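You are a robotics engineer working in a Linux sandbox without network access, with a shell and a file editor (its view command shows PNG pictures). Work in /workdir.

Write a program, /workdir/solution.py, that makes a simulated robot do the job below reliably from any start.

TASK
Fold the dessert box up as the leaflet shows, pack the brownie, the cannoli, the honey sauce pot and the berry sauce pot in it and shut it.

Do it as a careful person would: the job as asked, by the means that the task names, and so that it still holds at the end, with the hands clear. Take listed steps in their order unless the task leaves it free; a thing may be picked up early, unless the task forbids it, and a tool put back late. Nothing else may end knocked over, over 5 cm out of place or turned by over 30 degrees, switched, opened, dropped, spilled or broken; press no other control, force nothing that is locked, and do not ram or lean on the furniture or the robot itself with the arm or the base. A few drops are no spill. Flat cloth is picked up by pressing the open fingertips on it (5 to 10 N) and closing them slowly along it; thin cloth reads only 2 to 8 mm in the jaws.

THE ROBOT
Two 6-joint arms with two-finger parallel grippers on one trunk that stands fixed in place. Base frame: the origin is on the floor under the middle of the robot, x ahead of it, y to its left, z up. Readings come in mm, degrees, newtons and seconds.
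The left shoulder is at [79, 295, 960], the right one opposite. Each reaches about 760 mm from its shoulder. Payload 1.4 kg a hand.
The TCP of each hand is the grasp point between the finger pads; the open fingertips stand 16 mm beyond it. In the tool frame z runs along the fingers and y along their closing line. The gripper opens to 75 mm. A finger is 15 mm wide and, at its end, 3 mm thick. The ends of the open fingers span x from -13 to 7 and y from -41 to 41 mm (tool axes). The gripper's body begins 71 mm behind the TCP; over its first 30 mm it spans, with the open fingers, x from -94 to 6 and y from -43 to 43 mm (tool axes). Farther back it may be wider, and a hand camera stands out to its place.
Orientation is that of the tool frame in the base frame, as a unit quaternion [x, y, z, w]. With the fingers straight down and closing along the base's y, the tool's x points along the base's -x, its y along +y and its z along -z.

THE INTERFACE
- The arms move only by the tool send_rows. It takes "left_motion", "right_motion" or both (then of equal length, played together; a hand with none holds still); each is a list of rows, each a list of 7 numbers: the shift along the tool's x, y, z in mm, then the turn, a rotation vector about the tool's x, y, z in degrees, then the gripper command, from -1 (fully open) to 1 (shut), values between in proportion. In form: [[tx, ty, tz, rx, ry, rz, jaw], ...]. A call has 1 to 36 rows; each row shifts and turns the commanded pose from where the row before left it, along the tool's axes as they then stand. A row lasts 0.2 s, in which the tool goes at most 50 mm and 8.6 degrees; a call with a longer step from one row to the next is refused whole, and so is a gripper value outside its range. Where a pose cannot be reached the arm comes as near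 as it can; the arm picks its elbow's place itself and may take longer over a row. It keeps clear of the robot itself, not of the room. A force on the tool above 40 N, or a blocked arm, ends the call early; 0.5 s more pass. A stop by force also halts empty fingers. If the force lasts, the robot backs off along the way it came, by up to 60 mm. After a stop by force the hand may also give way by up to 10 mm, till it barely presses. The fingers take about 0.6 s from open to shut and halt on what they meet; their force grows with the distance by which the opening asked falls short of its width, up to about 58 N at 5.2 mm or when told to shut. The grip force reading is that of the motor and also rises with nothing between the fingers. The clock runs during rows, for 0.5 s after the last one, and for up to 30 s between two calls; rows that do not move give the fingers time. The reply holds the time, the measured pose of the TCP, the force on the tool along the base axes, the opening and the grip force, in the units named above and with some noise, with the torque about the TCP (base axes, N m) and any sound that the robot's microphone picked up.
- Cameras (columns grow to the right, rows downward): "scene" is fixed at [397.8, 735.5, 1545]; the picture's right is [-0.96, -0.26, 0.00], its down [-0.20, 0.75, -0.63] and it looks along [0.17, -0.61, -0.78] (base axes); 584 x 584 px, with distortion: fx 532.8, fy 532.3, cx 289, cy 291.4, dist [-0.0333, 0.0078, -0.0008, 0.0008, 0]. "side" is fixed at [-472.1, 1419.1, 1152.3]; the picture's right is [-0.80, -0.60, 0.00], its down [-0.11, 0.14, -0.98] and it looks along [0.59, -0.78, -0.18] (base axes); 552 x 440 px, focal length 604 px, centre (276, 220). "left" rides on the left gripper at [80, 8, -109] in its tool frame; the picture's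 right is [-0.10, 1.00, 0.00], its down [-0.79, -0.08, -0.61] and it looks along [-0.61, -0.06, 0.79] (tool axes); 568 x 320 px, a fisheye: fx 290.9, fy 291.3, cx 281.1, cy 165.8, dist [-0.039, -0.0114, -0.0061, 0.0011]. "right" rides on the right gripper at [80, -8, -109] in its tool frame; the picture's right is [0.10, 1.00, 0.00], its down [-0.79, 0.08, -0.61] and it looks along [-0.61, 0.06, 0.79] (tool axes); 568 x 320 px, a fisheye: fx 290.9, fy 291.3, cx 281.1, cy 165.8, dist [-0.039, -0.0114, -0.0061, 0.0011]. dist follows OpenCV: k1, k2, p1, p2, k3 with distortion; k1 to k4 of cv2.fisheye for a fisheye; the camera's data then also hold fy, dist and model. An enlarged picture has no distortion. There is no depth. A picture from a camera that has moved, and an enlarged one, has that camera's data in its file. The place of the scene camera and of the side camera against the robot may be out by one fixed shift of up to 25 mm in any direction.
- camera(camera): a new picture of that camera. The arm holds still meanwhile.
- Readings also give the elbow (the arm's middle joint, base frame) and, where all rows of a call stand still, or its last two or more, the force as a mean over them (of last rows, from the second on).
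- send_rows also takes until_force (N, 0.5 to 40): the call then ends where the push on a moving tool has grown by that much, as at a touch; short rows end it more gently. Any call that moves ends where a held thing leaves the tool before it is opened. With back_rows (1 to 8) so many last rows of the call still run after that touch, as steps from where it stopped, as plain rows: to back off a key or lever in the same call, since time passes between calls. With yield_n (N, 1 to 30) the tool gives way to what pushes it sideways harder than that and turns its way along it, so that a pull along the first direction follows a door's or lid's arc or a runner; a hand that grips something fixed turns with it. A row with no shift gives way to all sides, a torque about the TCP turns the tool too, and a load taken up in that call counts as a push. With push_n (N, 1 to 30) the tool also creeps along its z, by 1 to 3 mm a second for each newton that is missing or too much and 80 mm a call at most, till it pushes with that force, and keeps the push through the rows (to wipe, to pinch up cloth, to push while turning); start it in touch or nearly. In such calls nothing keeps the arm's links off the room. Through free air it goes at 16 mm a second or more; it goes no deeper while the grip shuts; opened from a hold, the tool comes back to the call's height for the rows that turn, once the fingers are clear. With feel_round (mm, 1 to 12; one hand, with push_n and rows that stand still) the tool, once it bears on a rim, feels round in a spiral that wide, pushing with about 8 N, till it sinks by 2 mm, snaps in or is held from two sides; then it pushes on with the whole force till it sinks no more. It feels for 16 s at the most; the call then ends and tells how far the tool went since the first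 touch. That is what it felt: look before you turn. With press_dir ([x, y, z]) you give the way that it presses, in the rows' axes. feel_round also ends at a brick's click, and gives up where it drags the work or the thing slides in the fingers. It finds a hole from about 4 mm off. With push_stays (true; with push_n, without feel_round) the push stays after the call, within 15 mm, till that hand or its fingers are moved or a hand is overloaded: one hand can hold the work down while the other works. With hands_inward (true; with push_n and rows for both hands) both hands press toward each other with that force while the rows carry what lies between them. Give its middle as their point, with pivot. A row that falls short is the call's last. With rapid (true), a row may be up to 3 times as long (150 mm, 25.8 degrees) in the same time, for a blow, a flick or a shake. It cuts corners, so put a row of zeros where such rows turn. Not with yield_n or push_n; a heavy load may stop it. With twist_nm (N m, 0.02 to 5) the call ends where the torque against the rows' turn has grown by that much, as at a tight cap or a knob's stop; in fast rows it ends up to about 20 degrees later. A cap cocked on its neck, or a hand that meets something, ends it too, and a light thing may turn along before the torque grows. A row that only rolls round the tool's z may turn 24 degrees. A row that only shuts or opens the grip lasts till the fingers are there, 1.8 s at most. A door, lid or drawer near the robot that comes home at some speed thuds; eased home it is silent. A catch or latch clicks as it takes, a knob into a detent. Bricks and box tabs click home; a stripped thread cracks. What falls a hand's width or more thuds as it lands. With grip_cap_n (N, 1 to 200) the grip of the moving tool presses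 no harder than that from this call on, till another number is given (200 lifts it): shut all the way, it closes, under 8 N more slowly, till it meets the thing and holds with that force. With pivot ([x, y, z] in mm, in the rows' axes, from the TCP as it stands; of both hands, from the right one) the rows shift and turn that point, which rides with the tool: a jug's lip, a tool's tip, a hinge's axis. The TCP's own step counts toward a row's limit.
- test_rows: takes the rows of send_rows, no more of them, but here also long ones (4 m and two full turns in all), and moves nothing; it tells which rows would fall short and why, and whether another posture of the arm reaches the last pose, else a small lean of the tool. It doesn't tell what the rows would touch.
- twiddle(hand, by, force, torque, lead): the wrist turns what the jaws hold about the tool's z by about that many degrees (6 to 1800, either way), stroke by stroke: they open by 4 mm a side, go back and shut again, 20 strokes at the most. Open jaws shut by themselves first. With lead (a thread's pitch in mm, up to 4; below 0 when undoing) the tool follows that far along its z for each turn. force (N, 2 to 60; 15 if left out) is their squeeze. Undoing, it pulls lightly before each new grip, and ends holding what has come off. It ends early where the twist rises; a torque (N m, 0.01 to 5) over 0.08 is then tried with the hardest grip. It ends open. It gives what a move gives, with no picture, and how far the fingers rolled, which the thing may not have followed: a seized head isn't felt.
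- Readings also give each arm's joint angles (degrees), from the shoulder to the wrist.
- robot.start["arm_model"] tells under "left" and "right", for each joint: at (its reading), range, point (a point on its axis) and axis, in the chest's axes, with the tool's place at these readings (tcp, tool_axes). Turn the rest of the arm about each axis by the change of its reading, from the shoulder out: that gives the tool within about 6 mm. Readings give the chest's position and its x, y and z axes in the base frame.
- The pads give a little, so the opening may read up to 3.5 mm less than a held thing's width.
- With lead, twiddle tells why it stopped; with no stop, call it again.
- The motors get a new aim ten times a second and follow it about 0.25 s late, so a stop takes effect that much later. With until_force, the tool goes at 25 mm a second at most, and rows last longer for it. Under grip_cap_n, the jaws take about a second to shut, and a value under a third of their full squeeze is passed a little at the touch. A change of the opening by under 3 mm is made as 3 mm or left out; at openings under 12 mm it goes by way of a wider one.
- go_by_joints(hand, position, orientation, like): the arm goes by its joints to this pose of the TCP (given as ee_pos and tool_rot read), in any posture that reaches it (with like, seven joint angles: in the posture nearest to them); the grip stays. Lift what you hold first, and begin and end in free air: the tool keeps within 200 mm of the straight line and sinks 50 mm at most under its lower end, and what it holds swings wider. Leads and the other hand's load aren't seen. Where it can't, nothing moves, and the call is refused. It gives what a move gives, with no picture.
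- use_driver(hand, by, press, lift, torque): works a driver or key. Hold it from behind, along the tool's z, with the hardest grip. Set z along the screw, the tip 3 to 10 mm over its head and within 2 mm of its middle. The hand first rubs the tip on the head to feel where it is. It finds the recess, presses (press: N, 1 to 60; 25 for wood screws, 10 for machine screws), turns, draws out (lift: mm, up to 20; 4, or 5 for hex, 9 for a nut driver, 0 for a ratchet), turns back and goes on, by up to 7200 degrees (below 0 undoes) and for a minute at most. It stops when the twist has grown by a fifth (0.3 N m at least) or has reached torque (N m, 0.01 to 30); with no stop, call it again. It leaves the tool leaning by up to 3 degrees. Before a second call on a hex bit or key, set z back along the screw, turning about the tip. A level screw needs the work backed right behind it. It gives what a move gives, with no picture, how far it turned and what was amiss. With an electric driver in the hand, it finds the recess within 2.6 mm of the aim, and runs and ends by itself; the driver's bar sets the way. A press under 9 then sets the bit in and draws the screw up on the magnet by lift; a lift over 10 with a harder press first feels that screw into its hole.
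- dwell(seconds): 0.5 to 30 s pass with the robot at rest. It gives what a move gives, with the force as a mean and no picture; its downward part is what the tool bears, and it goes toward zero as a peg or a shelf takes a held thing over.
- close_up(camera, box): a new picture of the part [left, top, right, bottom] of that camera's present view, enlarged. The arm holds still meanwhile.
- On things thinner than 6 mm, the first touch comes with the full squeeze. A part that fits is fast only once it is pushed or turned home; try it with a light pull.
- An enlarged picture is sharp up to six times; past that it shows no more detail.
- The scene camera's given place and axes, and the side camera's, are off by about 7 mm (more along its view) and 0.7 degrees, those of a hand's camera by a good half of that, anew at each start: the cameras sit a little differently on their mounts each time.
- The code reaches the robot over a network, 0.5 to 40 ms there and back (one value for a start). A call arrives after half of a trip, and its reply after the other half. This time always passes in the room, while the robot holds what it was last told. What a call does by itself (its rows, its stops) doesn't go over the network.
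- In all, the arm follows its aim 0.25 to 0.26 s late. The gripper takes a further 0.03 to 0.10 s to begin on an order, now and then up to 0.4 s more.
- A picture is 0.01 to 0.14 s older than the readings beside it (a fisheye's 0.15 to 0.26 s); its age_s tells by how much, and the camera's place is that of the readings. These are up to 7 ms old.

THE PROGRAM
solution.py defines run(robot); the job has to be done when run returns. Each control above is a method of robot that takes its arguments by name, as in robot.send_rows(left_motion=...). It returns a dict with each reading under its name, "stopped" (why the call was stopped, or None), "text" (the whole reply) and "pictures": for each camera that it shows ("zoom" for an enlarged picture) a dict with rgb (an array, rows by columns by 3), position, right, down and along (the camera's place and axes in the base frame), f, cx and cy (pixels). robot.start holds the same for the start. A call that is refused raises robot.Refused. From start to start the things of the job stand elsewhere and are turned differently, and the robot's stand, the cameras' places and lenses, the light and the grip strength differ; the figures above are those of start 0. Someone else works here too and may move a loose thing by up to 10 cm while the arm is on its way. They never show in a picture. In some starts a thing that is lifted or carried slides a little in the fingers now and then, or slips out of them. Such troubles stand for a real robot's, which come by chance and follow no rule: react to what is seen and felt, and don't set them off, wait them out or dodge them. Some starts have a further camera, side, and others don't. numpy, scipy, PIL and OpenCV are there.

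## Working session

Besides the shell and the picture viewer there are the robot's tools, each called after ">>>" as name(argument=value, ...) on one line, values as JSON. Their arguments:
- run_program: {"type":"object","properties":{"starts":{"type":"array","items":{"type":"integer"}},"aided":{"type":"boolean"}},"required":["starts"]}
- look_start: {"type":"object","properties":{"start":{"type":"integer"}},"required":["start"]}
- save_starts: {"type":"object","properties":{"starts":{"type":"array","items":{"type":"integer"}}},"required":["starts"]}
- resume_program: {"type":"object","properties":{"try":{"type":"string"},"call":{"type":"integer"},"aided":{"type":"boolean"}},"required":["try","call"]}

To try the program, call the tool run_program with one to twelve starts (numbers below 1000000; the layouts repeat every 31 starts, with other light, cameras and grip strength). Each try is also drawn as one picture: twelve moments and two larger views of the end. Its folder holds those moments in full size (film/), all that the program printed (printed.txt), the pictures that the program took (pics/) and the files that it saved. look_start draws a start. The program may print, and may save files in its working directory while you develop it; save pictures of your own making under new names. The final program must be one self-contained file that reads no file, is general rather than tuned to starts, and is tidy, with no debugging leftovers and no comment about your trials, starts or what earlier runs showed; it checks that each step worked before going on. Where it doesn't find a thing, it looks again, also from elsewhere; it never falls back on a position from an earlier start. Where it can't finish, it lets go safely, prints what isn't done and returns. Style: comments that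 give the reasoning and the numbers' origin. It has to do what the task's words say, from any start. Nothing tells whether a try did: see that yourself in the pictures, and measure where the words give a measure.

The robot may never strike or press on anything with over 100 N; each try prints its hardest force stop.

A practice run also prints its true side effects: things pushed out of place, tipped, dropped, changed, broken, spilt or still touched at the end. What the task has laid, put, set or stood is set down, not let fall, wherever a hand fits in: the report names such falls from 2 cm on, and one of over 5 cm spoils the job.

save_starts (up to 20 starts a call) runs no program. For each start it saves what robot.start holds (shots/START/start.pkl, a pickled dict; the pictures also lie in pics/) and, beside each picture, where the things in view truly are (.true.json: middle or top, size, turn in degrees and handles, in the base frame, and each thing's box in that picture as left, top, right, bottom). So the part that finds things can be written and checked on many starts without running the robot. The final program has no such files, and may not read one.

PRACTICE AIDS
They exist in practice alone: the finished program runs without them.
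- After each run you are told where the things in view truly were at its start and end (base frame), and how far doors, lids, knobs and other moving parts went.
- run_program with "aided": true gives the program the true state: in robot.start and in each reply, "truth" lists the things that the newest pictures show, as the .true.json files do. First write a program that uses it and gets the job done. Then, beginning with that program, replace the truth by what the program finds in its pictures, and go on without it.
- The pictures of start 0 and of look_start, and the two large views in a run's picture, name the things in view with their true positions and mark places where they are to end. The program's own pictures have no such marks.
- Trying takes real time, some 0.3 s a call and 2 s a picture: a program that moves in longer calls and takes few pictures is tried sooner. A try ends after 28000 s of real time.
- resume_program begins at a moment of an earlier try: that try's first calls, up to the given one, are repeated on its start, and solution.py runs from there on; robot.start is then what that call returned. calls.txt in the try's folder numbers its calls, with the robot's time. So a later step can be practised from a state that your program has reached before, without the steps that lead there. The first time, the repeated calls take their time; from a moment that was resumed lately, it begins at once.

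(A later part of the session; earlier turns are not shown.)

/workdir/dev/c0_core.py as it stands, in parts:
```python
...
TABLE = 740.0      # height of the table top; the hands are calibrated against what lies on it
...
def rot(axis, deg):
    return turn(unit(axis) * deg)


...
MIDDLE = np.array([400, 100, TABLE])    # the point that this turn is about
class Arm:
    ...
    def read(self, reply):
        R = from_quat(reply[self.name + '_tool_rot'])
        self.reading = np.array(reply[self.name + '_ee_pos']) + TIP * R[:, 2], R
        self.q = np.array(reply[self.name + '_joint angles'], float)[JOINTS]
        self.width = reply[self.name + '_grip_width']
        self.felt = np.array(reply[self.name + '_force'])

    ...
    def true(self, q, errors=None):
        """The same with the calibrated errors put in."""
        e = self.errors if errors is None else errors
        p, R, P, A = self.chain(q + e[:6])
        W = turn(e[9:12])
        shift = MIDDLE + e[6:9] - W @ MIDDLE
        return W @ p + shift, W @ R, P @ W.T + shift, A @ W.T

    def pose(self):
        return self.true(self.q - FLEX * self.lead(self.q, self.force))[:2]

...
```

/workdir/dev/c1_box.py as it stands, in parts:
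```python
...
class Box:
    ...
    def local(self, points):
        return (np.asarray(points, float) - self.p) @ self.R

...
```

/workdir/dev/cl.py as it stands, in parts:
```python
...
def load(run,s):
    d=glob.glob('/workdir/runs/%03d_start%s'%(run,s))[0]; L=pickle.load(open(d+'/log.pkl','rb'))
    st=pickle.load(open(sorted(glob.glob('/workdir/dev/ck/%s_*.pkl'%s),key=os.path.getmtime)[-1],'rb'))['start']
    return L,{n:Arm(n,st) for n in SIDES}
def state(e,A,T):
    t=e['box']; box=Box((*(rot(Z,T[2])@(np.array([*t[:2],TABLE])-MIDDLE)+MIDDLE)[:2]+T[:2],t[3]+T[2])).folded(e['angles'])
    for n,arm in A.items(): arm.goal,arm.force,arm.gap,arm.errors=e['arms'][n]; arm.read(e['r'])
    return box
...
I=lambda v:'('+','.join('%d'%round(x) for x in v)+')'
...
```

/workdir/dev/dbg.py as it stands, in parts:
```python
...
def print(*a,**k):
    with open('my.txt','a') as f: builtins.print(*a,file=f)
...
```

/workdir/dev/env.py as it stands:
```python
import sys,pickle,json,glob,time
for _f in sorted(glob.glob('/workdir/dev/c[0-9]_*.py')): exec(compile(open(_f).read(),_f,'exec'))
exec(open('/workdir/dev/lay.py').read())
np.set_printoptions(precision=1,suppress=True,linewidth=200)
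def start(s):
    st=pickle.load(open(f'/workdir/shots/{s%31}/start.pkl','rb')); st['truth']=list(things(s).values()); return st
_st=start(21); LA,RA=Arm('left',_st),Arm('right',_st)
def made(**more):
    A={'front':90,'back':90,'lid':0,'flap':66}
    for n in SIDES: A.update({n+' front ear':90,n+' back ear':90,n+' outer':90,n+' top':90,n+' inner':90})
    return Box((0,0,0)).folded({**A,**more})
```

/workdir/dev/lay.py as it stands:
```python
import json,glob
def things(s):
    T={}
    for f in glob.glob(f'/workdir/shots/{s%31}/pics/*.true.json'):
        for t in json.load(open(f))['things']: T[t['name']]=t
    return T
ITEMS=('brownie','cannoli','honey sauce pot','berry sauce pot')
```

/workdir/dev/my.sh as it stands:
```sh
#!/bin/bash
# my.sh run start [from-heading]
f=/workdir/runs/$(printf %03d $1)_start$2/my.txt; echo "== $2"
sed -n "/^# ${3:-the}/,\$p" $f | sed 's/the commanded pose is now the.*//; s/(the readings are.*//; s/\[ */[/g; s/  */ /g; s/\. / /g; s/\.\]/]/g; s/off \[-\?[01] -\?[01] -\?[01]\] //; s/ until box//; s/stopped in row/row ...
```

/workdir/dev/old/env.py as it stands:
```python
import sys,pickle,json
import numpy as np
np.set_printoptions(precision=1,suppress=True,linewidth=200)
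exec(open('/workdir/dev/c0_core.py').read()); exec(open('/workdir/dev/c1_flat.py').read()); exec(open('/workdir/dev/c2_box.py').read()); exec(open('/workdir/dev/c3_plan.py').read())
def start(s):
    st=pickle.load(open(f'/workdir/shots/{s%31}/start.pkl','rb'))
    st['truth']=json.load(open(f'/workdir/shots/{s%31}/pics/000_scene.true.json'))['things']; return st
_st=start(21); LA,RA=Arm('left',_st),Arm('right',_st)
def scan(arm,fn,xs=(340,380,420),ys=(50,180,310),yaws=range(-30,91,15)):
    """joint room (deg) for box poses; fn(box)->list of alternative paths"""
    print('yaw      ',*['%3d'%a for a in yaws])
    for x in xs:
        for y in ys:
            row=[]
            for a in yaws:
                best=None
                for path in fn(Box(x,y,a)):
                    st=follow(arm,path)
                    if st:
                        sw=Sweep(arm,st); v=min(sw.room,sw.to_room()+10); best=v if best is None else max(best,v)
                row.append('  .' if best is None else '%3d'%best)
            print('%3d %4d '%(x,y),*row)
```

```bash
cd /workdir; export OMP_NUM_THREADS=1 OPENBLAS_NUM_THREADS=1; cat > /tmp/a.py <<'E'
exec(open('/workdir/dev/env.py').read())
import pickle,glob
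for s,ns in ((41,(404,414,424)),(33,(331,342,392)),(35,(318,338,546,561,612)),(42,(380,400,420,440))):
    L=pickle.load(open('/workdir/runs/071_start%d/log.pkl'%s,'rb'))
    for e in L:
        if e['n'] in ns: print(s,e['n'],e['where'][0][0],{k:round(v) for k,v in e['angles'].items() if k in('front','back','lid','flap','left wing','right wing')})
for s in (41,35):
  for f in sorted(glob.glob('/workdir/runs/071_start%d/see*.pkl'%s))[-14:]:
    d=pickle.load(open(f,'rb'))
    if d['kind']=='sense': print(s,f[-7:-4],d['creases'],[v['name'] for v in d['views']],np.round(d['got'][0]-d['true'][0]),{k:(round(d['got'][1][k]),round(d['true'][1][k])) for k in ('back','lid','flap','left wing','right wing')})
E
python3 /tmp/a.py; cat dev/c2_gfit.py | sed -n 1,200p
```

```text
41 404 mark {'front': 90, 'back': 89, 'left wing': 1, 'lid': -9, 'right wing': 1, 'flap': 62}
41 414 mark {'front': 90, 'back': 89, 'left wing': 1, 'lid': -29, 'right wing': 1, 'flap': 62}
41 424 mark {'front': 90, 'back': 89, 'left wing': 1, 'lid': -28, 'right wing': 1, 'flap': 62}
33 331 mark {'front': 90, 'back': 90, 'left wing': -1, 'lid': -1, 'right wing': 0, 'flap': 68}
33 342 mark {'front': 90, 'back': 90, 'left wing': -1, 'lid': -25, 'right wing': 0, 'flap': 69}
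33 392 mark {'front': 90, 'back': 90, 'left wing': -1, 'lid': -27, 'right wing': 0, 'flap': 68}
35 318 mark {'front': 90, 'back': 89, 'right wing': 1, 'left wing': 0, 'lid': -25, 'flap': 65}
35 338 mark {'front': 90, 'back': 88, 'right wing': 1, 'left wing': 0, 'lid': -28, 'flap': 65}
35 546 mark {'front': 91, 'back': 89, 'right wing': 102, 'left wing': 102, 'lid': 0, 'flap': 70}
35 561 mark {'front': 90, 'back': 89, 'right wing': 102, 'left wing': 102, 'lid': 4, 'flap': 70}
35 612 mark {'front': 90, 'back': 91, 'right wing': 102, 'left wing': 102, 'lid': 8, 'flap': 70}
42 380 travel {'front': 90, 'back': 89, 'left wing': 0, 'right wing': 0, 'lid': -13, 'flap': 66}
42 400 pick {'front': 90, 'back': 89, 'left wing': 0, 'right wing': 0, 'lid': -13, 'flap': 66}
42 420 pick {'front': 90, 'back': 89, 'left wing': 0, 'right wing': 0, 'lid': -13, 'flap': 66}
42 440 pick {'front': 90, 'back': 89, 'left wing': 0, 'right wing': 0, 'lid': -13, 'flap': 63}
41 035 [] ['scene', 'side'] [ 1. -2. -1.] {'back': (82, 82), 'lid': (-1, -9), 'flap': (59, 59), 'left wing': (3, 3), 'right wing': (4, 1)}
41 036 [] ['scene', 'side'] [ 1. -2. -1.] {'back': (82, 88), 'lid': (0, -9), 'flap': (59, 59), 'left wing': (3, 3), 'right wing': (4, 1)}
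41 037 [] ['scene', 'side'] [ 0. -3. -0.] {'back': (82, 88), 'lid': (0, -9), 'flap': (59, 59), 'left wing': (3, 3), 'right wing': (4, 1)}
41 038 ['left back ear'] ['left', 'scene', 'side'] [ 0. -2. -0.] {'back': (82, 88), 'lid': (0, -9), 'flap': (59, 59), 'left wing': (3, 1), 'right wing': (6, 1)}
41 039 ['left front ear'] ['left', 'scene', 'side'] [-0. -2. -0.] {'back': (82, 88), 'lid': (0, -9), 'flap': (58, 58), 'left wing': (3, 3), 'right wing': (4, 1)}
41 040 ['left outer'] ['scene', 'side'] [-0. -3. -1.] {'back': (82, 89), 'lid': (0, 0), 'flap': (59, 59), 'left wing': (11, 11), 'right wing': (6, 1)}
41 041 ['left outer'] ['scene', 'side'] [ 1. -3. -1.] {'back': (82, 82), 'lid': (1, 1), 'flap': (58, 58), 'left wing': (3, 3), 'right wing': (4, 4)}
41 042 ['lid'] ['scene', 'side'] [ 1. -2. -1.] {'back': (82, 82), 'lid': (-4, -4), 'flap': (58, 58), 'left wing': (4, 1), 'right wing': (4, 4)}
41 043 ['lid'] ['scene', 'side'] [ 1. -2. -1.] {'back': (82, 82), 'lid': (-4, -4), 'flap': (58, 58), 'left wing': (3, 1), 'right wing': (4, 4)}
41 044 ['lid'] ['scene', 'side'] [ 0. -2. -1.] {'back': (82, 82), 'lid': (-5, -5), 'flap': (59, 59), 'left wing': (3, 1), 'right wing': (3, 3)}
41 045 ['lid'] ['scene', 'side'] [ 0. -2. -1.] {'back': (82, 82), 'lid': (-5, -5), 'flap': (58, 58), 'left wing': (3, 1), 'right wing': (3, 3)}
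41 046 ['lid'] ['scene', 'side'] [ 0. -2. -1.] {'back': (82, 82), 'lid': (-5, -5), 'flap': (58, 58), 'left wing': (3, 1), 'right wing': (3, 3)}
41 047 ['lid'] ['scene', 'side'] [ 0. -2. -1.] {'back': (82, 82), 'lid': (-5, -5), 'flap': (58, 58), 'left wing': (3, 1), 'right wing': (3, 3)}
41 048 [] ['scene', 'side'] [ 0. -2. -0.] {'back': (82, 82), 'lid': (-3, -3), 'flap': (58, 58), 'left wing': (5, 1), 'right wing': (3, 3)}
35 060 ['right wing'] ['right', 'scene', 'side'] [ 1.  0. -1.] {'back': (85, 89), 'lid': (6, 0), 'flap': (66, 66), 'left wing': (98, 102), 'right wing': (100, 102)}
35 061 [] ['scene', 'side'] [1. 1. 0.] {'back': (85, 85), 'lid': (7, 0), 'flap': (66, 70), 'left wing': (101, 102), 'right wing': (101, 102)}
35 062 [] ['scene', 'side'] [ 1.  0. -0.] {'back': (85, 89), 'lid': (5, 0), 'flap': (67, 70), 'left wing': (106, 102), 'right wing': (99, 102)}
35 063 ['lid'] ['scene', 'side'] [ 1.  0. -0.] {'back': (85, 85), 'lid': (13, 4), 'flap': (66, 70), 'left wing': (108, 102), 'right wing': (99, 102)}
35 064 [] ['scene', 'side'] [ 1.  0. -0.] {'back': (85, 91), 'lid': (12, 4), 'flap': (67, 70), 'left wing': (108, 102), 'right wing': (98, 102)}
35 065 ['lid'] ['scene', 'side'] [ 0.  0. -0.] {'back': (85, 85), 'lid': (14, 6), 'flap': (68, 70), 'left wing': (109, 102), 'right wing': (98, 102)}
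35 066 [] ['scene', 'side'] [ 0. -0. -0.] {'back': (85, 91), 'lid': (14, 6), 'flap': (68, 70), 'left wing': (108, 102), 'right wing': (98, 102)}
35 067 ['lid'] ['scene', 'side'] [ 0.  0. -0.] {'back': (85, 85), 'lid': (15, 8), 'flap': (68, 70), 'left wing': (108, 102), 'right wing': (98, 102)}
35 068 [] ['scene', 'side'] [ 1.  0. -0.] {'back': (85, 91), 'lid': (15, 8), 'flap': (67, 70), 'left wing': (108, 102), 'right wing': (98, 102)}
35 069 ['lid'] ['scene', 'side'] [ 1.  0. -0.] {'back': (85, 85), 'lid': (16, 8), 'flap': (67, 70), 'left wing': (108, 102), 'right wing': (98, 102)}
35 070 [] ['scene', 'side'] [ 0.  0. -0.] {'back': (85, 91), 'lid': (16, 8), 'flap': (67, 70), 'left wing': (108, 102), 'right wing': (99, 102)}
35 071 ['lid'] ['scene', 'side'] [ 1.  0. -0.] {'back': (85, 85), 'lid': (16, 8), 'flap': (67, 70), 'left wing': (108, 102), 'right wing': (98, 102)}
35 072 [] ['scene', 'side'] [ 0.  0. -0.] {'back': (85, 91), 'lid': (16, 8), 'flap': (67, 70), 'left wing': (108, 102), 'right wing': (98, 102)}
35 073 ['lid'] ['scene', 'side'] [ 1.  0. -0.] {'back': (85, 85), 'lid': (16, 8), 'flap': (67, 70), 'left wing': (109, 102), 'right wing': (98, 102)}


# ---------------------------------------------------------------- seeing the folded box

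def outline_strokes():
    """The panels' outlines in strokes of about 10 mm that run anticlockwise: the panel of each, its
    two ends, and what it counts. A crease shows less than a cut edge, and belongs to its child."""
    strokes = []
    for index, (name, (*_, outline)) in enumerate(PANELS.items()):
        ring = cv2.convexHull(np.float32(outline))[:, 0]
        for a, b in zip(ring, np.roll(ring, -1, 0)):
            creases = [key for key, (parent, point, out, _) in PANELS.items()
                       if parent and name in (key, parent) and np.abs((np.array([a, b]) - point) @ out[:2]).max() < 1]
            points = np.linspace([*a, CARD / 2], [*b, CARD / 2], max(2, round(np.linalg.norm(b - a) / 10) + 1))
            strokes += [(index, pair, 0.6 if creases else 1) for pair in zip(points, points[1:]) if creases in ([], [name])]
    return map(np.array, zip(*strokes))


OWNER, STROKES, WORTH = outline_strokes()
CORNERS = np.array([[(*ring[min(i, len(ring) - 1)], CARD / 2) for i in range(8)]
                    for ring in (cv2.convexHull(np.float32(panel[3]))[:, 0] for panel in PANELS.values())])
WAYS = 16       # directions into which edges are sorted
CHANCE = 0.3    # edge strength (0 to 1) from which on a stroke counts for the model and not against it
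# How far the creases go and in what steps they are searched, by the last word of their names.
RANGES = {'front': (0, 100, 5), 'back': (0, 115, 3), 'lid': (-40, 95, 3), 'flap': (0, 120, 5), 'ear': (-60, 120, 5),
          'wing': (-20, 130, 5)}


class Shape:
    """The strokes, corners and normals of a box's panels in space."""

    def __init__(self, box):
        R, t = map(np.array, zip(*map(box.frame, PANELS)))
        self.strokes = STROKES @ R[OWNER].transpose(0, 2, 1) + t[OWNER, None]
        self.middles, self.normals = self.strokes.mean(1), R[:, :, 2]
        self.corners = CORNERS @ R.transpose(0, 2, 1) + t[:, None]

    def seen_from(self, eye):
        """Whether each stroke is in sight, and how squarely its panel's upper face (1) or lower (-1) shows."""
        rays = self.corners - eye
        far = (self.normals * rays[:, 0]).sum(1)
        sides = cross(rays, np.roll(rays, -1, 1)) * np.sign(far)[:, None, None]
        towards = (self.middles - eye).T
        within = (sides.transpose(1, 0, 2) @ towards).min(0) > -1e-6
        behind = (self.normals * np.sign(far)[:, None]) @ towards > np.abs(far)[:, None] + 0.8 * CARD
        return ~(within & behind).any(0), -(far / np.linalg.norm(rays[:, 0], axis=1))[OWNER]


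class Evidence:
    """What one picture says: where card ends in an edge of each direction, where the table is bare,
    and how far away the arms block the view."""

    def __init__(self, view, parting, balls):
        self.view, self.doubt = view, 2.5 if view.fisheye else 1.0     # how far it may be shifted, in pixels
        height, width = view.rgb.shape[:2]
        level = np.log(view.smooth + 12)
        gx, gy = (cv2.Sobel(level, cv2.CV_32F, *d) for d in ((1, 0), (0, 1)))
        xx, xy, yy = (cv2.GaussianBlur(v.sum(2), (0, 0), 1.2) for v in (gx * gx, gx * gy, gy * gy))
        scale = cv2.dilate(xx + yy, np.ones((7, 7))) + 6 * np.median((xx + yy)[view.smooth[..., 1] > 20])
        red, green, blue = np.moveaxis(level, -1, 0)
        bluer, greener = tint(view.smooth) - parting, green - (red + blue) / 2
        card = np.clip((0.06 - bluer) / 0.06, 0, 1) * np.clip((bluer + 0.62) / 0.12, 0, 1) * np.clip((0.2 - np.abs(greener)) / 0.08, 0, 1)
        self.bare = cv2.erode(np.float32(sort_colours(view.smooth, parting + 0.05)[0]), np.ones((7, 7)))
        self.sharp = np.empty((WAYS, height, width), np.float32)
        for way, angle in enumerate(np.arange(WAYS) * 360 / WAYS):
            beside = cv2.warpAffine(card, np.float32([[1, 0, -4 * sin(angle)], [0, 1, 4 * cos(angle)]]), (width, height))
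            self.sharp[way] = np.maximum(0, (yy - xx) * cos(2 * angle) - 2 * xy * sin(2 * angle)) / scale * (0.3 + 0.7 * beside)
        self.broad = np.array([cv2.GaussianBlur(cv2.dilate(edges, np.ones((5, 5))), (0, 0), 1.5) for edges in self.sharp])
        self.free = np.full((height, width), np.inf, np.float32)
        centres, radii = balls
        far = np.linalg.norm(centres - view.p, axis=1)
        for i in np.argsort(-far):
            if (centres[i] - view.p) @ view.R[:, 2] > 1.2 * radii[i]:
                cv2.circle(self.free, np.int32(view.project(centres[i])).tolist(), int(view.f[0] * (radii[i] + 5) / far[i]), far[i], -1)
        lit = np.clip((view.smooth.max(2) - 45) / 45, 0, 1)     # in deep shade, colours tell nothing
        self.cover = cv2.resize((2 * card - 1) * lit * np.isinf(self.free), None, fx=0.25, fy=0.25, interpolation=cv2.INTER_AREA)

    def trace(self, shape):
        """Each stroke's run in the picture, turned so that the card lies to its left; which of the
        WAYS that is; and what the stroke counts, which is nothing where the box hides it."""
        in_sight, facing = shape.seen_from(self.view.p)
        pixels = self.view.project(shape.strokes)
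        run = (pixels[:, 1] - pixels[:, 0]) * np.sign(facing)[:, None]
        way = np.int32(np.round(np.arctan2(run[:, 1], run[:, 0]) * WAYS / (2 * np.pi))) % WAYS
        once = np.minimum(0.4 + 2.5 * np.abs(facing), 1)      # seen edge on, two rims share one edge
        return run, way, WORTH * in_sight * once * np.minimum(np.hypot(*run.T) / 10, 1)

    def look_up(self, points):
        """Row and column of points, and whether the arms and the picture's rim leave them in view."""
        pixels = self.view.project(points)
        inside = self.view.inside(pixels, 8)
        column, row = np.moveaxis(np.int32(pixels + 0.5) * inside[..., None], -1, 0)
        return row, column, inside & (self.free[row, column] > np.linalg.norm(points - self.view.p, axis=-1))

    def votes(self, points, way, weight):
        """For strokes that lie on edges; against those that do not, and those that lie on bare table."""
        row, column, shown = self.look_up(points)
        return (shown * (weight * (self.broad[way, row, column] - CHANCE) - 0.5 * self.bare[row, column])).sum(-1)

    def score(self, shape):
        """The strokes' votes, and one more for each 500 pixels of card that the box covers."""
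        mask = np.zeros(self.cover.shape, np.uint8)
        for corners in np.int32(np.clip(4 * (self.view.project(shape.corners) - 1.5), -1e5, 1e5)):
            cv2.fillConvexPoly(mask, corners, 1, shift=4)
        return self.votes(shape.middles, *self.trace(shape)[1:]) + (self.cover * mask).sum() * 16 / 500

    def match(self, shape, reach):
        """The edges within reach of the strokes: which strokes, the edges' places and normals, and their weights."""
        run, way, weight = self.trace(shape)
        row, column, shown = self.look_up(shape.middles)
        which = np.flatnonzero(shown * weight > 0.2)
        across = run[which, ::-1] * [-1, 1] / np.hypot(*run[which].T)[:, None]
        steps = np.arange(-reach, reach + 0.1, 0.5)
        line = self.view.project(shape.middles[which])[:, None] + across[:, None] * steps[:, None]
        strength = map_coordinates(self.sharp, [way[which, None] + 0 * line[..., 0], line[..., 1], line[..., 0]], order=1)
        best = (strength * np.exp(-0.5 * (steps / reach) ** 2)).argmax(1)
        i = np.arange(len(which))
        return which, line[i, best], across, weight[which] * np.maximum(strength[i, best] - CHANCE, 0)


def agreement(evidence, box):
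    """The mean strength of the edges under the strokes that are in view; few strokes tell little."""
    shape, total, count = Shape(box), 2.0, 4.0
    for e in evidence:
        (_, way, weight), (row, column, shown) = e.trace(shape), e.look_up(shape.middles)
        total, count = total + (shown * weight * e.broad[way, row, column]).sum(), count + (shown * weight).sum()
    return total / count


def seek_place(evidence, box, moved, reach):
    """The best place within reach (mm), by the low panels that have not moved, and its lead."""
    def steady(name):
        return name is None or name not in moved and steady(PANELS[name][0])
    use = np.array([steady(name) for name in PANELS])[OWNER] & (Shape(box).middles[:, 2] < TABLE + 75)
    line, turns = np.arange(-reach, reach + 1, 4 + reach // 50), np.arange(-4, 5) * 2 if reach < 50 else np.arange(-30, 31, 3)
    shifts, scores = np.array([(x, y, 0) for x in line for y in line]), []
    for yaw in turns:
        shape = Shape(box.at(box.place + yaw * Z))
        scores.append(sum(e.votes(shape.middles[use] + shifts[:, None], *(v[use] for v in e.trace(shape)[1:])) for e in evidence))
    changes, scores = (shifts + turns[:, None, None] * Z).reshape(-1, 3), np.ravel(scores)
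    best = changes[(scores - 2 * np.log1p(((changes / [8, 8, 3]) ** 2).sum(1))).argmax()]
    apart = (((changes - best) / [10, 10, 5]) ** 2).sum(1) > 1
    return box.at(box.place + best), scores[~apart].max() - scores[apart].max()


def seek_angles(evidence, box, expected, trials):
    """The best of these sets of angles, and its lead over those that differ by 20 degrees. What
    is expected has a start of two strokes, so that it stands where nothing can be seen."""
    names = list(trials[0])
    values = np.array([[trial[name] for name in names] for trial in trials])
    scores = np.array([sum(e.score(shape) for e in evidence) for shape in (Shape(box.folded(trial)) for trial in trials)])
    off = np.linalg.norm(values - [expected[name] for name in names], axis=1)
    best = (scores + 2 / (1 + (off / 12) ** 2)).argmax()
    apart = np.abs(values - values[best]).max(1) > 20
    return box.folded(trials[best]), scores[~apart].max() - scores[apart].max(initial=-np.inf)


def refine(evidence, box, creases):
    """Draw the place and these creases to the nearest edges; each picture may shift a little."""
    count = 3 + len(creases)
    doubt = np.r_[5, 5, 2, [5] * len(creases), np.repeat([e.doubt for e in evidence], 2)]

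    def changed(x):
        return Box(box.place + x[:3], {**box.angles, **{name: box.angles[name] + d for name, d in zip(creases, x[3:])}})
    x = np.zeros(len(doubt))
    for reach in (6, 3):
        matches = [e.match(Shape(changed(x)), reach) for e in evidence]

        def misses(x):
            middles = Shape(changed(x)).middles
            return np.concatenate([x / doubt] + [((e.view.project(middles[which]) + shift - found) * across).sum(1) * np.sqrt(weight) / 2
                                                 for e, shift, (which, found, across, weight) in zip(evidence, x[count:].reshape(-1, 2), matches)])
        x = least_squares(misses, x, x_scale=doubt, loss='soft_l1', f_scale=0.5, max_nfev=4).x
    return changed(x)


def fit_box(evidence, box, moved, loose, reach=28):
    """Fit the box to the pictures. The `moved` creases may be anywhere, the `loose` ones have at most
    crept. Also gives the leads of what was sought: how sure it is."""
    expected, leads = box.angles, {}
    box, leads['floor'] = seek_place(evidence, box, moved, reach)
    for name in (name for name in PANELS if name in loose and 'top' not in name):
        if name not in moved:
            box = seek_angles(evidence, box, expected, [{name: box.angles[name] + d} for d in range(-18, 19, 3)])[0]
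        elif 'outer' in name:       # a side flap bends at its narrow top first, and the more the higher it stands
            box, leads[name] = seek_angles(evidence, box, expected, [
                {name: a, name.replace('outer', 'top'): min(b, 55), name.replace('outer', 'inner'): max(b - 55, 0)}
                for a in range(0, 91, 9) for b in range(0, min(166, 31 + 2 * a), 10)])
        else:
            angles = np.r_[expected[name], np.arange(*RANGES[name.split()[-1]])]
            box, leads[name] = seek_angles(evidence, box, expected, [{name: a} for a in angles])
    return refine(evidence, box, loose), leads
```

```bash
cd /workdir; export OMP_NUM_THREADS=1 OPENBLAS_NUM_THREADS=1; dev/my.sh 71 42 "packing the honey" | head -16; cat > /tmp/a.py <<'E'
exec(open('/workdir/dev/env.py').read())
import pickle,glob
exec(open('/workdir/dev/cl.py').read().split("if __name__")[0].split('\n',2)[2])
for run,s,a,b in ((71,'42',380,482),(71,'35',372,470)):
  L,A=load(run,s); T=L[-1]['T']; arm=A['right']
  for e in L:
    if a<=e['n']<=b and e['where'][0][0] in('pick','pack','travel') and e['r']['right_grip_width']<60:
        box=state(e,A,T); p,R=arm.pose()
        ws={k:np.r_[(rot(Z,T[2])@(np.array([*v[:2],TABLE])-MIDDLE)+MIDDLE)[:2]+T[:2],v[2]] for k,v in e['wares'].items()}
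        k=min(ws,key=lambda k:np.linalg.norm(ws[k]-p))
        if np.linalg.norm(ws[k]-p)<30 and e['r']['right_grasp_force']>1: print(e['n'],'%.1f'%e['t'],e['where'][0],I(p),k[:5],'rel',I((ws[k]-p)@R),'tilt',e['wares'][k][4],'w%.1f g%.1f'%(arm.width,e['r']['right_grasp_force']),e['r']['stopped'] or '')
E
python3 /tmp/a.py; tail -12 runs/071_start42/calls.txt | head -0; grep -n "^47[4-9]" runs/071_start42/calls.txt | cut -c1-200
```

```text
== 42
# packing the honey sauce pot
 spot 46 honey right 0.94 [-4 -0 0] 
 spot 47 honey right 0.93 [-3 -0 0] 
 48 attempt (421,68,2) off(0,0,0) call 464 t821
# packing the berry sauce pot
 spot 49 berry right 0.95 [-5 1 0] 
 spot 50 berry right 0.95 [-2 2 0] 
 !! 478 travel row 16 (right hand): the held thing left the tool; 
 51 attempt (421,68,2) off(0,0,0) call 485 t854
 spot 52 berry scene 0.09 NO [199 61 -3] 
 spot 53 berry right 0.17 NO [132 -29 9] 
 spot 54 berry right 0.40 NO [72 -51 9] 
 spot 55 berry right 0.26 NO [-26 -62 9] 
 spot 56 berry right 0.46 NO [203 -9 9] 
 spot 57 berry right 0.54 NO [248 11 -3] 
400 733.6 ('pick', 2119) (444,-253,754) brown rel (-13,-1,-2) tilt 0 w41.1 g3.8 
401 735.4 ('pick', 2124) (444,-253,836) brown rel (-12,-1,-1) tilt 0 w41.1 g3.3 
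402 739.1 ('travel', 1128) (415,101,821) brown rel (-6,-3,-4) tilt 5 w41.1 g3.3 
403 739.8 ('pack', 2138) (419,105,825) brown rel (-7,-3,-4) tilt 5 w41.1 g3.7 
404 741.3 ('pack', 2144) (444,104,785) brown rel (-6,-3,-4) tilt 5 w41.1 g3.4 
405 742.9 ('pack', 2144) (453,105,760) brown rel (-7,-3,-4) tilt 5 w41.1 g3.9 
406 744.2 ('pack', 2146) (453,105,749) brown rel (-6,-4,-4) tilt 5 w41.1 g3.7 
424 765.5 ('pick', 2119) (414,-322,753) canno rel (-2,-2,-9) tilt 0 w24.1 g3.2 
425 767.3 ('pick', 2124) (410,-321,833) canno rel (-4,-2,-8) tilt 1 w24.1 g3.5 
426 772.6 ('travel', 1128) (422,26,818) canno rel (5,-3,-13) tilt 4 w24.1 g3.4 
427 773.3 ('pack', 2138) (425,28,820) canno rel (5,-3,-14) tilt 5 w24.1 g3.5 
428 774.1 ('pack', 2138) (426,31,823) canno rel (4,-2,-13) tilt 6 w24.1 g3.5 
429 774.8 ('pack', 2138) (426,29,822) canno rel (5,-2,-12) tilt 5 w24.1 g2.7 
430 776.3 ('pack', 2144) (443,27,780) canno rel (4,-1,-13) tilt 5 w24.1 g3.9 
431 777.1 ('pack', 2145) (448,31,782) canno rel (4,-1,-14) tilt 5 w24.1 g2.8 
432 778.7 ('pack', 2144) (458,31,757) canno rel (3,0,-13) tilt 6 w24.1 g3.3 
433 780.2 ('pack', 2146) (456,35,745) canno rel (6,-2,-13) tilt 5 w24.1 g3.1 
451 803.1 ('pick', 2119) (525,-221,755) honey rel (-5,-5,-6) tilt 0 w42.2 g7.8 
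452 805.0 ('pick', 2124) (522,-221,831) honey rel (-5,-5,-5) tilt 2 w42.2 g7.9 
453 809.3 ('travel', 1128) (390,107,822) honey rel (-3,-2,-9) tilt 9 w42.2 g7.1 
454 810.0 ('pack', 2138) (398,102,823) honey rel (-2,-2,-8) tilt 9 w42.2 g7.9 
455 811.5 ('pack', 2144) (393,100,789) honey rel (-3,-3,-8) tilt 5 w42.2 g6.8 
456 812.2 ('pack', 2145) (393,101,789) honey rel (-2,-4,-7) tilt 4 w42.2 g6.9 
457 812.9 ('pack', 2145) (395,103,789) honey rel (-2,-3,-8) tilt 4 w42.2 g6.0 
458 814.6 ('pack', 2144) (392,100,759) honey rel (-1,-3,-7) tilt 2 w42.2 g6.9 
459 816.0 ('pack', 2146) (393,101,747) honey rel (-1,-3,-8) tilt 1 w42.2 g6.6 
476 838.4 ('pick', 2119) (530,-158,758) berry rel (-2,-5,-4) tilt 0 w41.9 g7.6 
477 840.3 ('pick', 2124) (526,-159,828) berry rel (-1,-6,-3) tilt 2 w41.9 g7.6 
378 677.6 ('pick', 2119) (475,-66,757) brown rel (-1,-3,-5) tilt 0 w39.9 g4.0 
379 679.5 ('pick', 2124) (472,-68,831) brown rel (0,-2,-5) tilt 1 w39.9 g4.4 
380 682.5 ('travel', 1128) (353,177,820) brown rel (1,4,-7) tilt 3 w39.9 g4.0 
381 683.3 ('pack', 2138) (357,180,824) brown rel (2,4,-7) tilt 4 w39.9 g4.5 
382 684.0 ('pack', 2138) (363,179,826) brown rel (2,5,-7) tilt 4 w39.9 g4.1 
383 684.7 ('pack', 2138) (359,178,823) brown rel (0,2,-7) tilt 4 w39.9 g4.0 
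384 686.2 ('pack', 2144) (376,191,781) brown rel (3,3,-6) tilt 3 w39.9 g4.0 
385 686.9 ('pack', 2145) (380,194,784) brown rel (3,3,-6) tilt 4 w39.9 g3.4 
386 688.5 ('pack', 2144) (386,200,759) brown rel (4,3,-6) tilt 4 w39.9 g3.8 
387 689.8 ('pack', 2146) (387,200,749) brown rel (3,3,-7) tilt 0 w39.9 g3.9 
404 710.5 ('pick', 2119) (557,-60,757) canno rel (3,-2,-6) tilt 1 w23.1 g5.7 
405 712.4 ('pick', 2124) (549,-64,824) canno rel (3,-1,-5) tilt 2 w23.1 g5.7 
406 715.2 ('travel', 1128) (410,117,818) canno rel (3,0,-8) tilt 3 w23.1 g5.8 
407 715.9 ('pack', 2138) (413,125,824) canno rel (4,-1,-8) tilt 5 w23.1 g5.3 
408 716.6 ('pack', 2138) (408,121,819) canno rel (3,0,-7) tilt 4 w23.1 g5.8 
409 717.4 ('pack', 2138) (407,121,820) canno rel (4,0,-7) tilt 3 w23.1 g5.1 
410 718.9 ('pack', 2144) (424,138,781) canno rel (0,1,-8) tilt 4 w23.1 g6.1 
411 719.6 ('pack', 2145) (428,138,782) canno rel (1,1,-6) tilt 4 w23.1 g6.2 
412 721.2 ('pack', 2144) (438,148,764) canno rel (0,0,-8) tilt 5 w23.1 g6.0 
413 722.0 ('pack', 2145) (438,147,764) canno rel (0,0,-8) tilt 5 w23.1 g6.1 
414 722.9 ('pack', 2145) (437,146,761) canno rel (0,0,-8) tilt 5 w23.1 g5.3 
415 723.6 ('pack', 2145) (435,143,757) canno rel (0,0,-8) tilt 4 w23.1 g5.3 
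416 725.1 ('pack', 2146) (436,151,751) canno rel (4,0,-8) tilt 5 w23.1 g6.2 
432 747.1 ('pick', 2119) (404,-35,759) honey rel (-3,1,-3) tilt 0 w42.0 g7.7 
433 749.0 ('pick', 2124) (401,-37,833) honey rel (-2,0,-2) tilt 1 w42.0 g6.9 
434 751.4 ('travel', 1128) (340,164,823) honey rel (3,2,0) tilt 9 w41.7 g6.4 
435 752.2 ('pack', 2138) (344,166,825) honey rel (4,3,0) tilt 10 w41.7 g6.4 
436 753.7 ('pack', 2144) (340,162,790) honey rel (4,2,0) tilt 5 w41.7 g6.0 
437 754.4 ('pack', 2145) (341,162,789) honey rel (4,2,1) tilt 4 w41.7 g6.4 
438 756.1 ('pack', 2144) (340,161,758) honey rel (4,2,1) tilt 1 w41.7 g6.7 
439 757.5 ('pack', 2146) (339,161,755) honey rel (4,2,0) tilt 0 w41.7 g6.6 
457 778.8 ('pick', 2119) (328,-89,755) berry rel (-13,-1,-4) tilt 0 w42.0 g8.3 
458 781.0 ('pick', 2124) (330,-88,838) berry rel (-12,-1,-4) tilt 0 w42.6 g5.5 
459 783.4 ('travel', 1128) (384,111,822) berry rel (-8,3,-4) tilt 9 w42.6 g5.9 
460 784.3 ('pack', 2138) (388,114,825) berry rel (-7,3,-3) tilt 10 w42.6 g5.4 
461 785.0 ('pack', 2138) (388,112,824) berry rel (-8,4,-3) tilt 10 w42.6 g5.3 
462 786.5 ('pack', 2144) (383,108,790) berry rel (-8,2,-3) tilt 5 w42.6 g5.0 
463 787.2 ('pack', 2145) (385,109,789) berry rel (-7,2,-3) tilt 4 w42.6 g5.0 
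464 788.9 ('pack', 2144) (383,108,758) berry rel (-7,3,-3) tilt 1 w42.6 g5.5 
465 790.2 ('pack', 2146) (382,106,747) berry rel (-8,3,-5) tilt 0 w42.6 g5.3 
474:474 833.1 s send_rows
475:475 833.9 s send_rows
476:476 838.4 s send_rows
477:477 840.3 s send_rows
478:478 844.8 s send_rows
479:479 845.5 s go_by_joints
```

```bash
cd /workdir; export OMP_NUM_THREADS=1 OPENBLAS_NUM_THREADS=1; ls runs/071_start42 | grep -v "^see" | head -20; tail -5 runs/071_start42/printed.txt | cut -c1-400; cat > /tmp/a.py <<'E'
exec(open('/workdir/dev/env.py').read())
import pickle,glob
exec(open('/workdir/dev/cl.py').read().split("if __name__")[0].split('\n',2)[2])
L,A=load(71,'42'); T=L[-1]['T']; arm=A['right']
for e in L:
    if 475<=e['n']<=481:
        box=state(e,A,T); p,R=arm.pose(); v=e['wares']['berry sauce pot']
        w=np.r_[(rot(Z,T[2])@(np.array([*v[:2],TABLE])-MIDDLE)+MIDDLE)[:2]+T[:2],v[2]]
        print(e['n'],'%.1f'%e['t'],e['where'][0],I(box.local(p)),'goal',I(box.local(arm.true(arm.goal)[0])),'z',I(100*R[:,2]@box.R),'ware',I(box.local(w)),v[3:],'w%.1f g%.1f'%(arm.width,e['r']['right_grasp_force']),e['r']['stopped'] or '', arm.q.round())
E
python3 /tmp/a.py; grep -il "slip\|slid" runs/*/my.txt | head -20; grep -h "left the tool" runs/0[5-7]*/my.txt | awk '{print $3}' | sort | uniq -c
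```

```text
calls.txt
film
film.png
log.pkl
my.txt
pics
printed.txt
solution.py
table.png
475 833.9 ('pick', 2118) (93,-232,19) goal (94,-232,19) z (28,7,-96) ware (94,-234,22) (141.0, 0) w70.2 g0.1  [16. 55. 69. 40. 88. -4.]
476 838.4 ('pick', 2119) (93,-231,18) goal (94,-232,19) z (28,7,-96) ware (95,-236,22) (141.0, 0) w41.9 g7.6  [17. 55. 69. 40. 88. -4.]
477 840.3 ('pick', 2124) (89,-232,88) goal (94,-232,99) z (26,6,-96) ware (91,-237,91) (141.0, 2) w41.9 g7.6  [16. 51. 60. 55. 88. -4.]
478 844.8 ('travel', 1128) (-31,-27,80) goal (-24,-33,84) z (43,-1,-90) ware (-25,-40,13) (54.0, 180) w24.6 g0.1 stopped in row 16 (right hand): the held thing left the tool; the commanded pose is now the measured one [ 48.  41.  80.  41. 105.  38.]
479 845.5 ('regain', 312) (-31,-26,81) goal (-31,-27,80) z (43,0,-90) ware (-25,-40,13) (54.0, 180) w12.6 g0.1  [ 48.  41.  80.  41. 105.  38.]
480 848.7 ('travel', 1128) (92,-233,97) goal (94,-232,99) z (28,6,-96) ware (-25,-40,13) (54.0, 180) w0.0 g46.5  [16. 50. 60. 54. 88. -4.]
481 850.6 ('free_hands', 1708) (91,-233,17) goal (94,-232,19) z (27,6,-96) ware (-25,-40,13) (54.0, 180) w0.0 g46.3  [16. 55. 69. 41. 88. -4.]
      3 curl
     20 roll_side
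      1 stopped
      1 travel
```

```bash
cd /workdir; export OMP_NUM_THREADS=1 OPENBLAS_NUM_THREADS=1; dev/my.sh 71 47 "the back wall" | head -24; python3 dev/lg.py 71 47 172 200 l | cut -c1-150; python3 dev/cl.py 71 47 178 194 l lid,flap,"left wing",back| cut -c1-150
```

```text
== 47
# the back wall
 16 raise_back (396,152,49) off(-4,-1,1) B=42 tuck=64 
 17 attempt (393,150,51) off(-3,-2,2) F=55 B=107 lbe=-47 rbe=-53[-44] h1 lead4 call 177 t326
# the right wall
 site (420,215,-4) 7/34 n56
 18 approach (397,152,51) off(3,2,0) B=133 lid=11 tuck=78[71] lw=13[0] rbe=-37 rw=7[0] 
trying again: the pinch on the front wall is 0 mm wide
 19 attempt (451,192,46) off(58,42,-5) rbe=-53 h1 WIDE call 194 t380
 site (405,215,-4) 8/39 n41
 21 release (404,209,-4) off(-1,-6,0) F=62 B=95 
 23 arrange (403,205,-5) off(-1,-9,-2) 
 24 attempt (403,206,-5) off(0,1,0) rbe=92 h1 call 233 t469
 25 attempt (403,207,-5) off(0,0,0) rfe=90 call 246 t492
 26 attempt (408,231,-3) off(11,23,3) rfe=100 rO=51 rI=1 rw=2[40] call 261 t520
 27 fold_side (408,230,-3) off(1,-1,0) rfe=101 rbe=90 rw=16[40] h1 
 28 attempt (409,246,-1) off(13,18,3) rO=47 rI=9[0] rw=11[57] call 282 t557
 29 fold_side (409,245,-1) off(0,-1,0) rfe=85 rbe=91 rw=29[57] h1 
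 30 attempt (409,262,0) off(11,20,3) rO=58 rI=-12[0] rw=58 call 303 t594
 31 fold_side (410,261,0) off(1,-1,0) rfe=85 rbe=91 h2 
 32 attempt (412,278,3) off(12,20,3) rO=46 rI=11[0] call 328 t635
 33 fold_side (412,277,3) off(0,-1,0) rfe=89 rbe=92 rI=12[0] h1 
 34 attempt (411,292,4) off(6,17,2) rO=53 rI=-1 call 349 t675
 35 fold_side (412,291,4) off(1,-1,0) rfe=84[90] rbe=92 h1 
173 324 travel:1128 L(46,77,198) e(-2,0,0)/0 f(0,0,0) F(3,-4,1) w75 box(396,149,51)
177 326 mark:2323 L(46,77,198) e(-3,0,0)/0 f(0,0,0) F(3,-5,1) w75 
178 359 travel:1128 L(44,80,198) e(-5,3,0)/0 f(0,0,0) F(2,-2,0) w75  F=51
179 362 travel:1128 L(-94,44,95) e(1,6,0)/1 f(0,0,0) F(0,0,3) w50 box(398,151,51) B=138 lid=10 tk=71
182 364 take:1730 L(-104,45,38) e(-2,11,7)/2 f(0,0,0) F(-2,1,8) w50 box(413,161,46) F=43 B=152 lbe=-48 lid=20 tk=63
183 365 take:1731 L(-106,45,34) e(0,9,4)/2 f(0,0,0) F(-3,1,9) w50 box(415,164,47) F=38 lbe=-53 tk=55
184 366 take:1731 L(-107,45,33) e(1,9,3)/2 f(0,0,0) F(-2,2,9) w50 box(416,165,47) B=155 lbe=-56 tk=53
185 366 take:1731 L(-107,45,33) e(0,9,3)/2 f(0,0,0) F(-2,1,10) w50  lbe=-58
186 368 take:1732 L(-122,45,37) e(-2,7,3)/1 f(0,0,0) F(-2,-5,-1) w0 box(432,180,47) t12 F=40 lbe=-59 lid=17 tk=32
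187 370 let_go:375 L(-138,43,100) e(-2,-1,-3)/0 f(0,0,0) F(1,0,-3) w0 box(436,179,48) F=51 B=134 lid=10 tk=59
190 374 travel:1128 L(-19,81,189) e(-1,1,5)/0 f(0,0,0) F(2,-5,1) w75 box(453,191,47) B=103 lbe=-44 lid=8 tk=68
194 380 mark:2323 L(-20,81,189) e(-2,1,4)/0 f(0,0,0) F(1,-3,2) w75 
195 404 travel:1128 L(-95,71,82) e(-2,6,-5)/1 f(0,0,0) F(-1,0,3) w50 
198 407 take:1730 L(-82,44,25) e(-2,6,-5)/1 f(0,0,0) F(-1,6,2) w50 
199 407 take:1731 L(-80,36,31) e(0,-1,1)/0 f(0,0,0) F(-1,0,-3) w50 
200 409 take:1732 L(-72,36,44) e(1,-9,10)/2 f(0,0,0) F(-2,0,-2) w3 box(459,187,47) t2 F=73 B=99
178 travel z (-2,-15,-99) x (13,98,-15) room 25 flap 39 (1,-42,-30,6)@(3,91,228) lid 39 (1,-42,-30,6)@(3,91,228)
179 travel z (19,2,-98) x (0,100,2) room 37 lid 18 (-27,30,-30,6)@(-70,16,129) flap 19 (-27,30,-30,6)@(-70,16,129)
182 take z (20,6,-98) x (-8,100,4) room 47 flap 16 (-27,-30,-30,6)@(-138,15,60) lid 16 (-27,-30,-30,6)@(-138,15,60)
183 take z (20,5,-98) x (-7,100,3) room 48 flap 17 (-27,-30,-30,6)@(-140,15,57) lid 17 (-27,-30,-30,6)@(-140,15,57)
184 take z (20,5,-98) x (-7,100,4) room 48 flap 17 (-27,-30,-30,6)@(-140,15,56) lid 17 (-27,-30,-30,6)@(-140,15,56)
185 take z (20,5,-98) x (-7,100,3) room 48 flap 17 (-27,-30,-30,6)@(-140,15,56) lid 17 (-27,-30,-30,6)@(-140,15,56)
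186 take z (18,4,-98) x (-7,100,3) room 48 lid 12 (-27,5,-30,6)@(-121,18,66) flap 12 (-27,5,-30,6)@(-121,18,66)
187 let_go z (18,2,-98) x (-6,100,0) room 36 flap 22 (-27,5,-30,6)@(-137,16,130) lid 47 (-27,5,-30,6)@(-137,16,130)
190 travel z (0,-17,-99) x (5,98,-17) room 27 flap 32 (1,-42,-30,6)@(-62,89,218) lid 36 (1,42,-30,6)@(23,85,219)
194 mark z (0,-17,-99) x (5,98,-17) room 27 flap 32 (1,-42,-30,6)@(-62,89,218) lid 35 (1,42,-30,6)@(23,85,218)
```

```bash
cd /workdir; export OMP_NUM_THREADS=1 OPENBLAS_NUM_THREADS=1; sed -n 318,338p dev/c6_job.py; cat > /tmp/a.py <<'E'
import pickle,glob
for d in sorted(glob.glob('/workdir/runs/071_start*'))+sorted(glob.glob('/workdir/runs/070_start*')):
    try: L=pickle.load(open(d+'/log.pkl','rb'))
    except Exception: continue
    out=[];last=None;lw=None;ll=0
    for e in L:
        b=e['angles'].get('back'); w=e['where'][0][0]; l=e['angles'].get('lid',0)
        if w=='roll_side' or len(out)>21: break
        if b is not None and (b>110 or out) and (last is None or abs(b-last)>=2 or abs(l-ll)>4):
            out.append(('%s:'%w[:6] if w!=lw else '')+'%.0f'%b+('/%.0f'%l if abs(l-ll)>4 else '')); last=b; lw=w
            if abs(l-ll)>4: ll=l
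    if out: print(d[-11:],' '.join(out))
E
python3 /tmp/a.py
```

```text
        above, behind, *push, away = ear_parts(self.box, arm, wall, self.best(self.plan_ear(arm, wall, self.box, self.beside(arm))))
        self.travel(arm, above[0])
        self.move({arm: behind}, 150)
        self.settle(arm, 4)
        self.push(arm, push, 100, 5)
        self.dwell(9)
        self.move({arm: away}, 200)
        self.expect({'%s %s ear' % (arm.name, wall): 92})

    def lift_side(self, arm):
        """The holder tips the box, so that a fingertip gets under the side flap. A loose front wall
        leans out at first, which lifts its ear off the flap; then its edge stops the flap upright."""
        self.arrange_for_flap(arm, 91 if self.locked else 85)
        grip, box, leant = self.grip, self.box, 91 if self.locked else 80
        option, before = self.best(self.plan_sweep(arm, box, self.beside(arm))), grip.locate(box).place
        parts = sweep_parts(box, arm, option)
        self.travel(arm, parts[0][0])
        self.move({grip.arm: [grip.pose(box, 91, lift=lift) for lift in (0, 25, 55)]}, 80)
        self.move({arm: parts[1]}, 100)
        self.move({grip.arm: [grip.pose(box, 91, lift=25), grip.pose(box, leant, 2), grip.pose(box, leant, 19)], arm: parts[2]}, 70, wait=1)
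        self.box = box.at(box.place + grip.locate(box).place - before)
071_start33 raise_:121/6 136 141/2 146 149 162 102 take:99 carry:84 fold_e:92 83 lift_s:89 92 86
071_start35 raise_:117/6 134 140 144 148 162/-3 101 take:97 carry:84 fold_e:87 83 lift_s:91 carry:88
071_start36 raise_:120/6 137 143/26 146 149 162/7 104 take:99 carry:96 fold_e:92 83 lift_s:89 91 75 81 carry:84 lift_s:89 82 91 84 89 92
071_start38 raise_:120/6 137 143/21 146 149 162/6 103 take:100 carry:97 take:94 fold_e:92 82 lift_s:89 92 88 82 88 92 89 83 87 91
071_start39 raise_:118/6 136 142/13 146/24 148 162/6 103 take:98 carry:95 fold_e:92 82 lift_s:91 75 81 89 87 81 88 91 86 92 87
071_start41 raise_:121/7 135/2 139 143/-6 146 151/-14 91/-0 113 124 139 146/-8 149 150/-12 155/-19 93/-7 116 128 143 147/-11 151/-15 156/-22 94/-8
071_start42 raise_:120/6 135 141/2 145 148 162 102 take:96 93 90 fold_e:87 91 83 lift_s:91
071_start44 raise_:122/6 137 143 147/16 150 162/4 103 take:99 carry:83 take:87 fold_e:100 103 100 97 95 92
071_start47 raise_:121/6 136 142/12 146/23 148 162/6 103 travel:138/10 take:152/20 155 let_go:134/10 travel:103 take:99 carry:96 take:93 fold_e:91 82 lift_s:90 77 82 83/2 88
```

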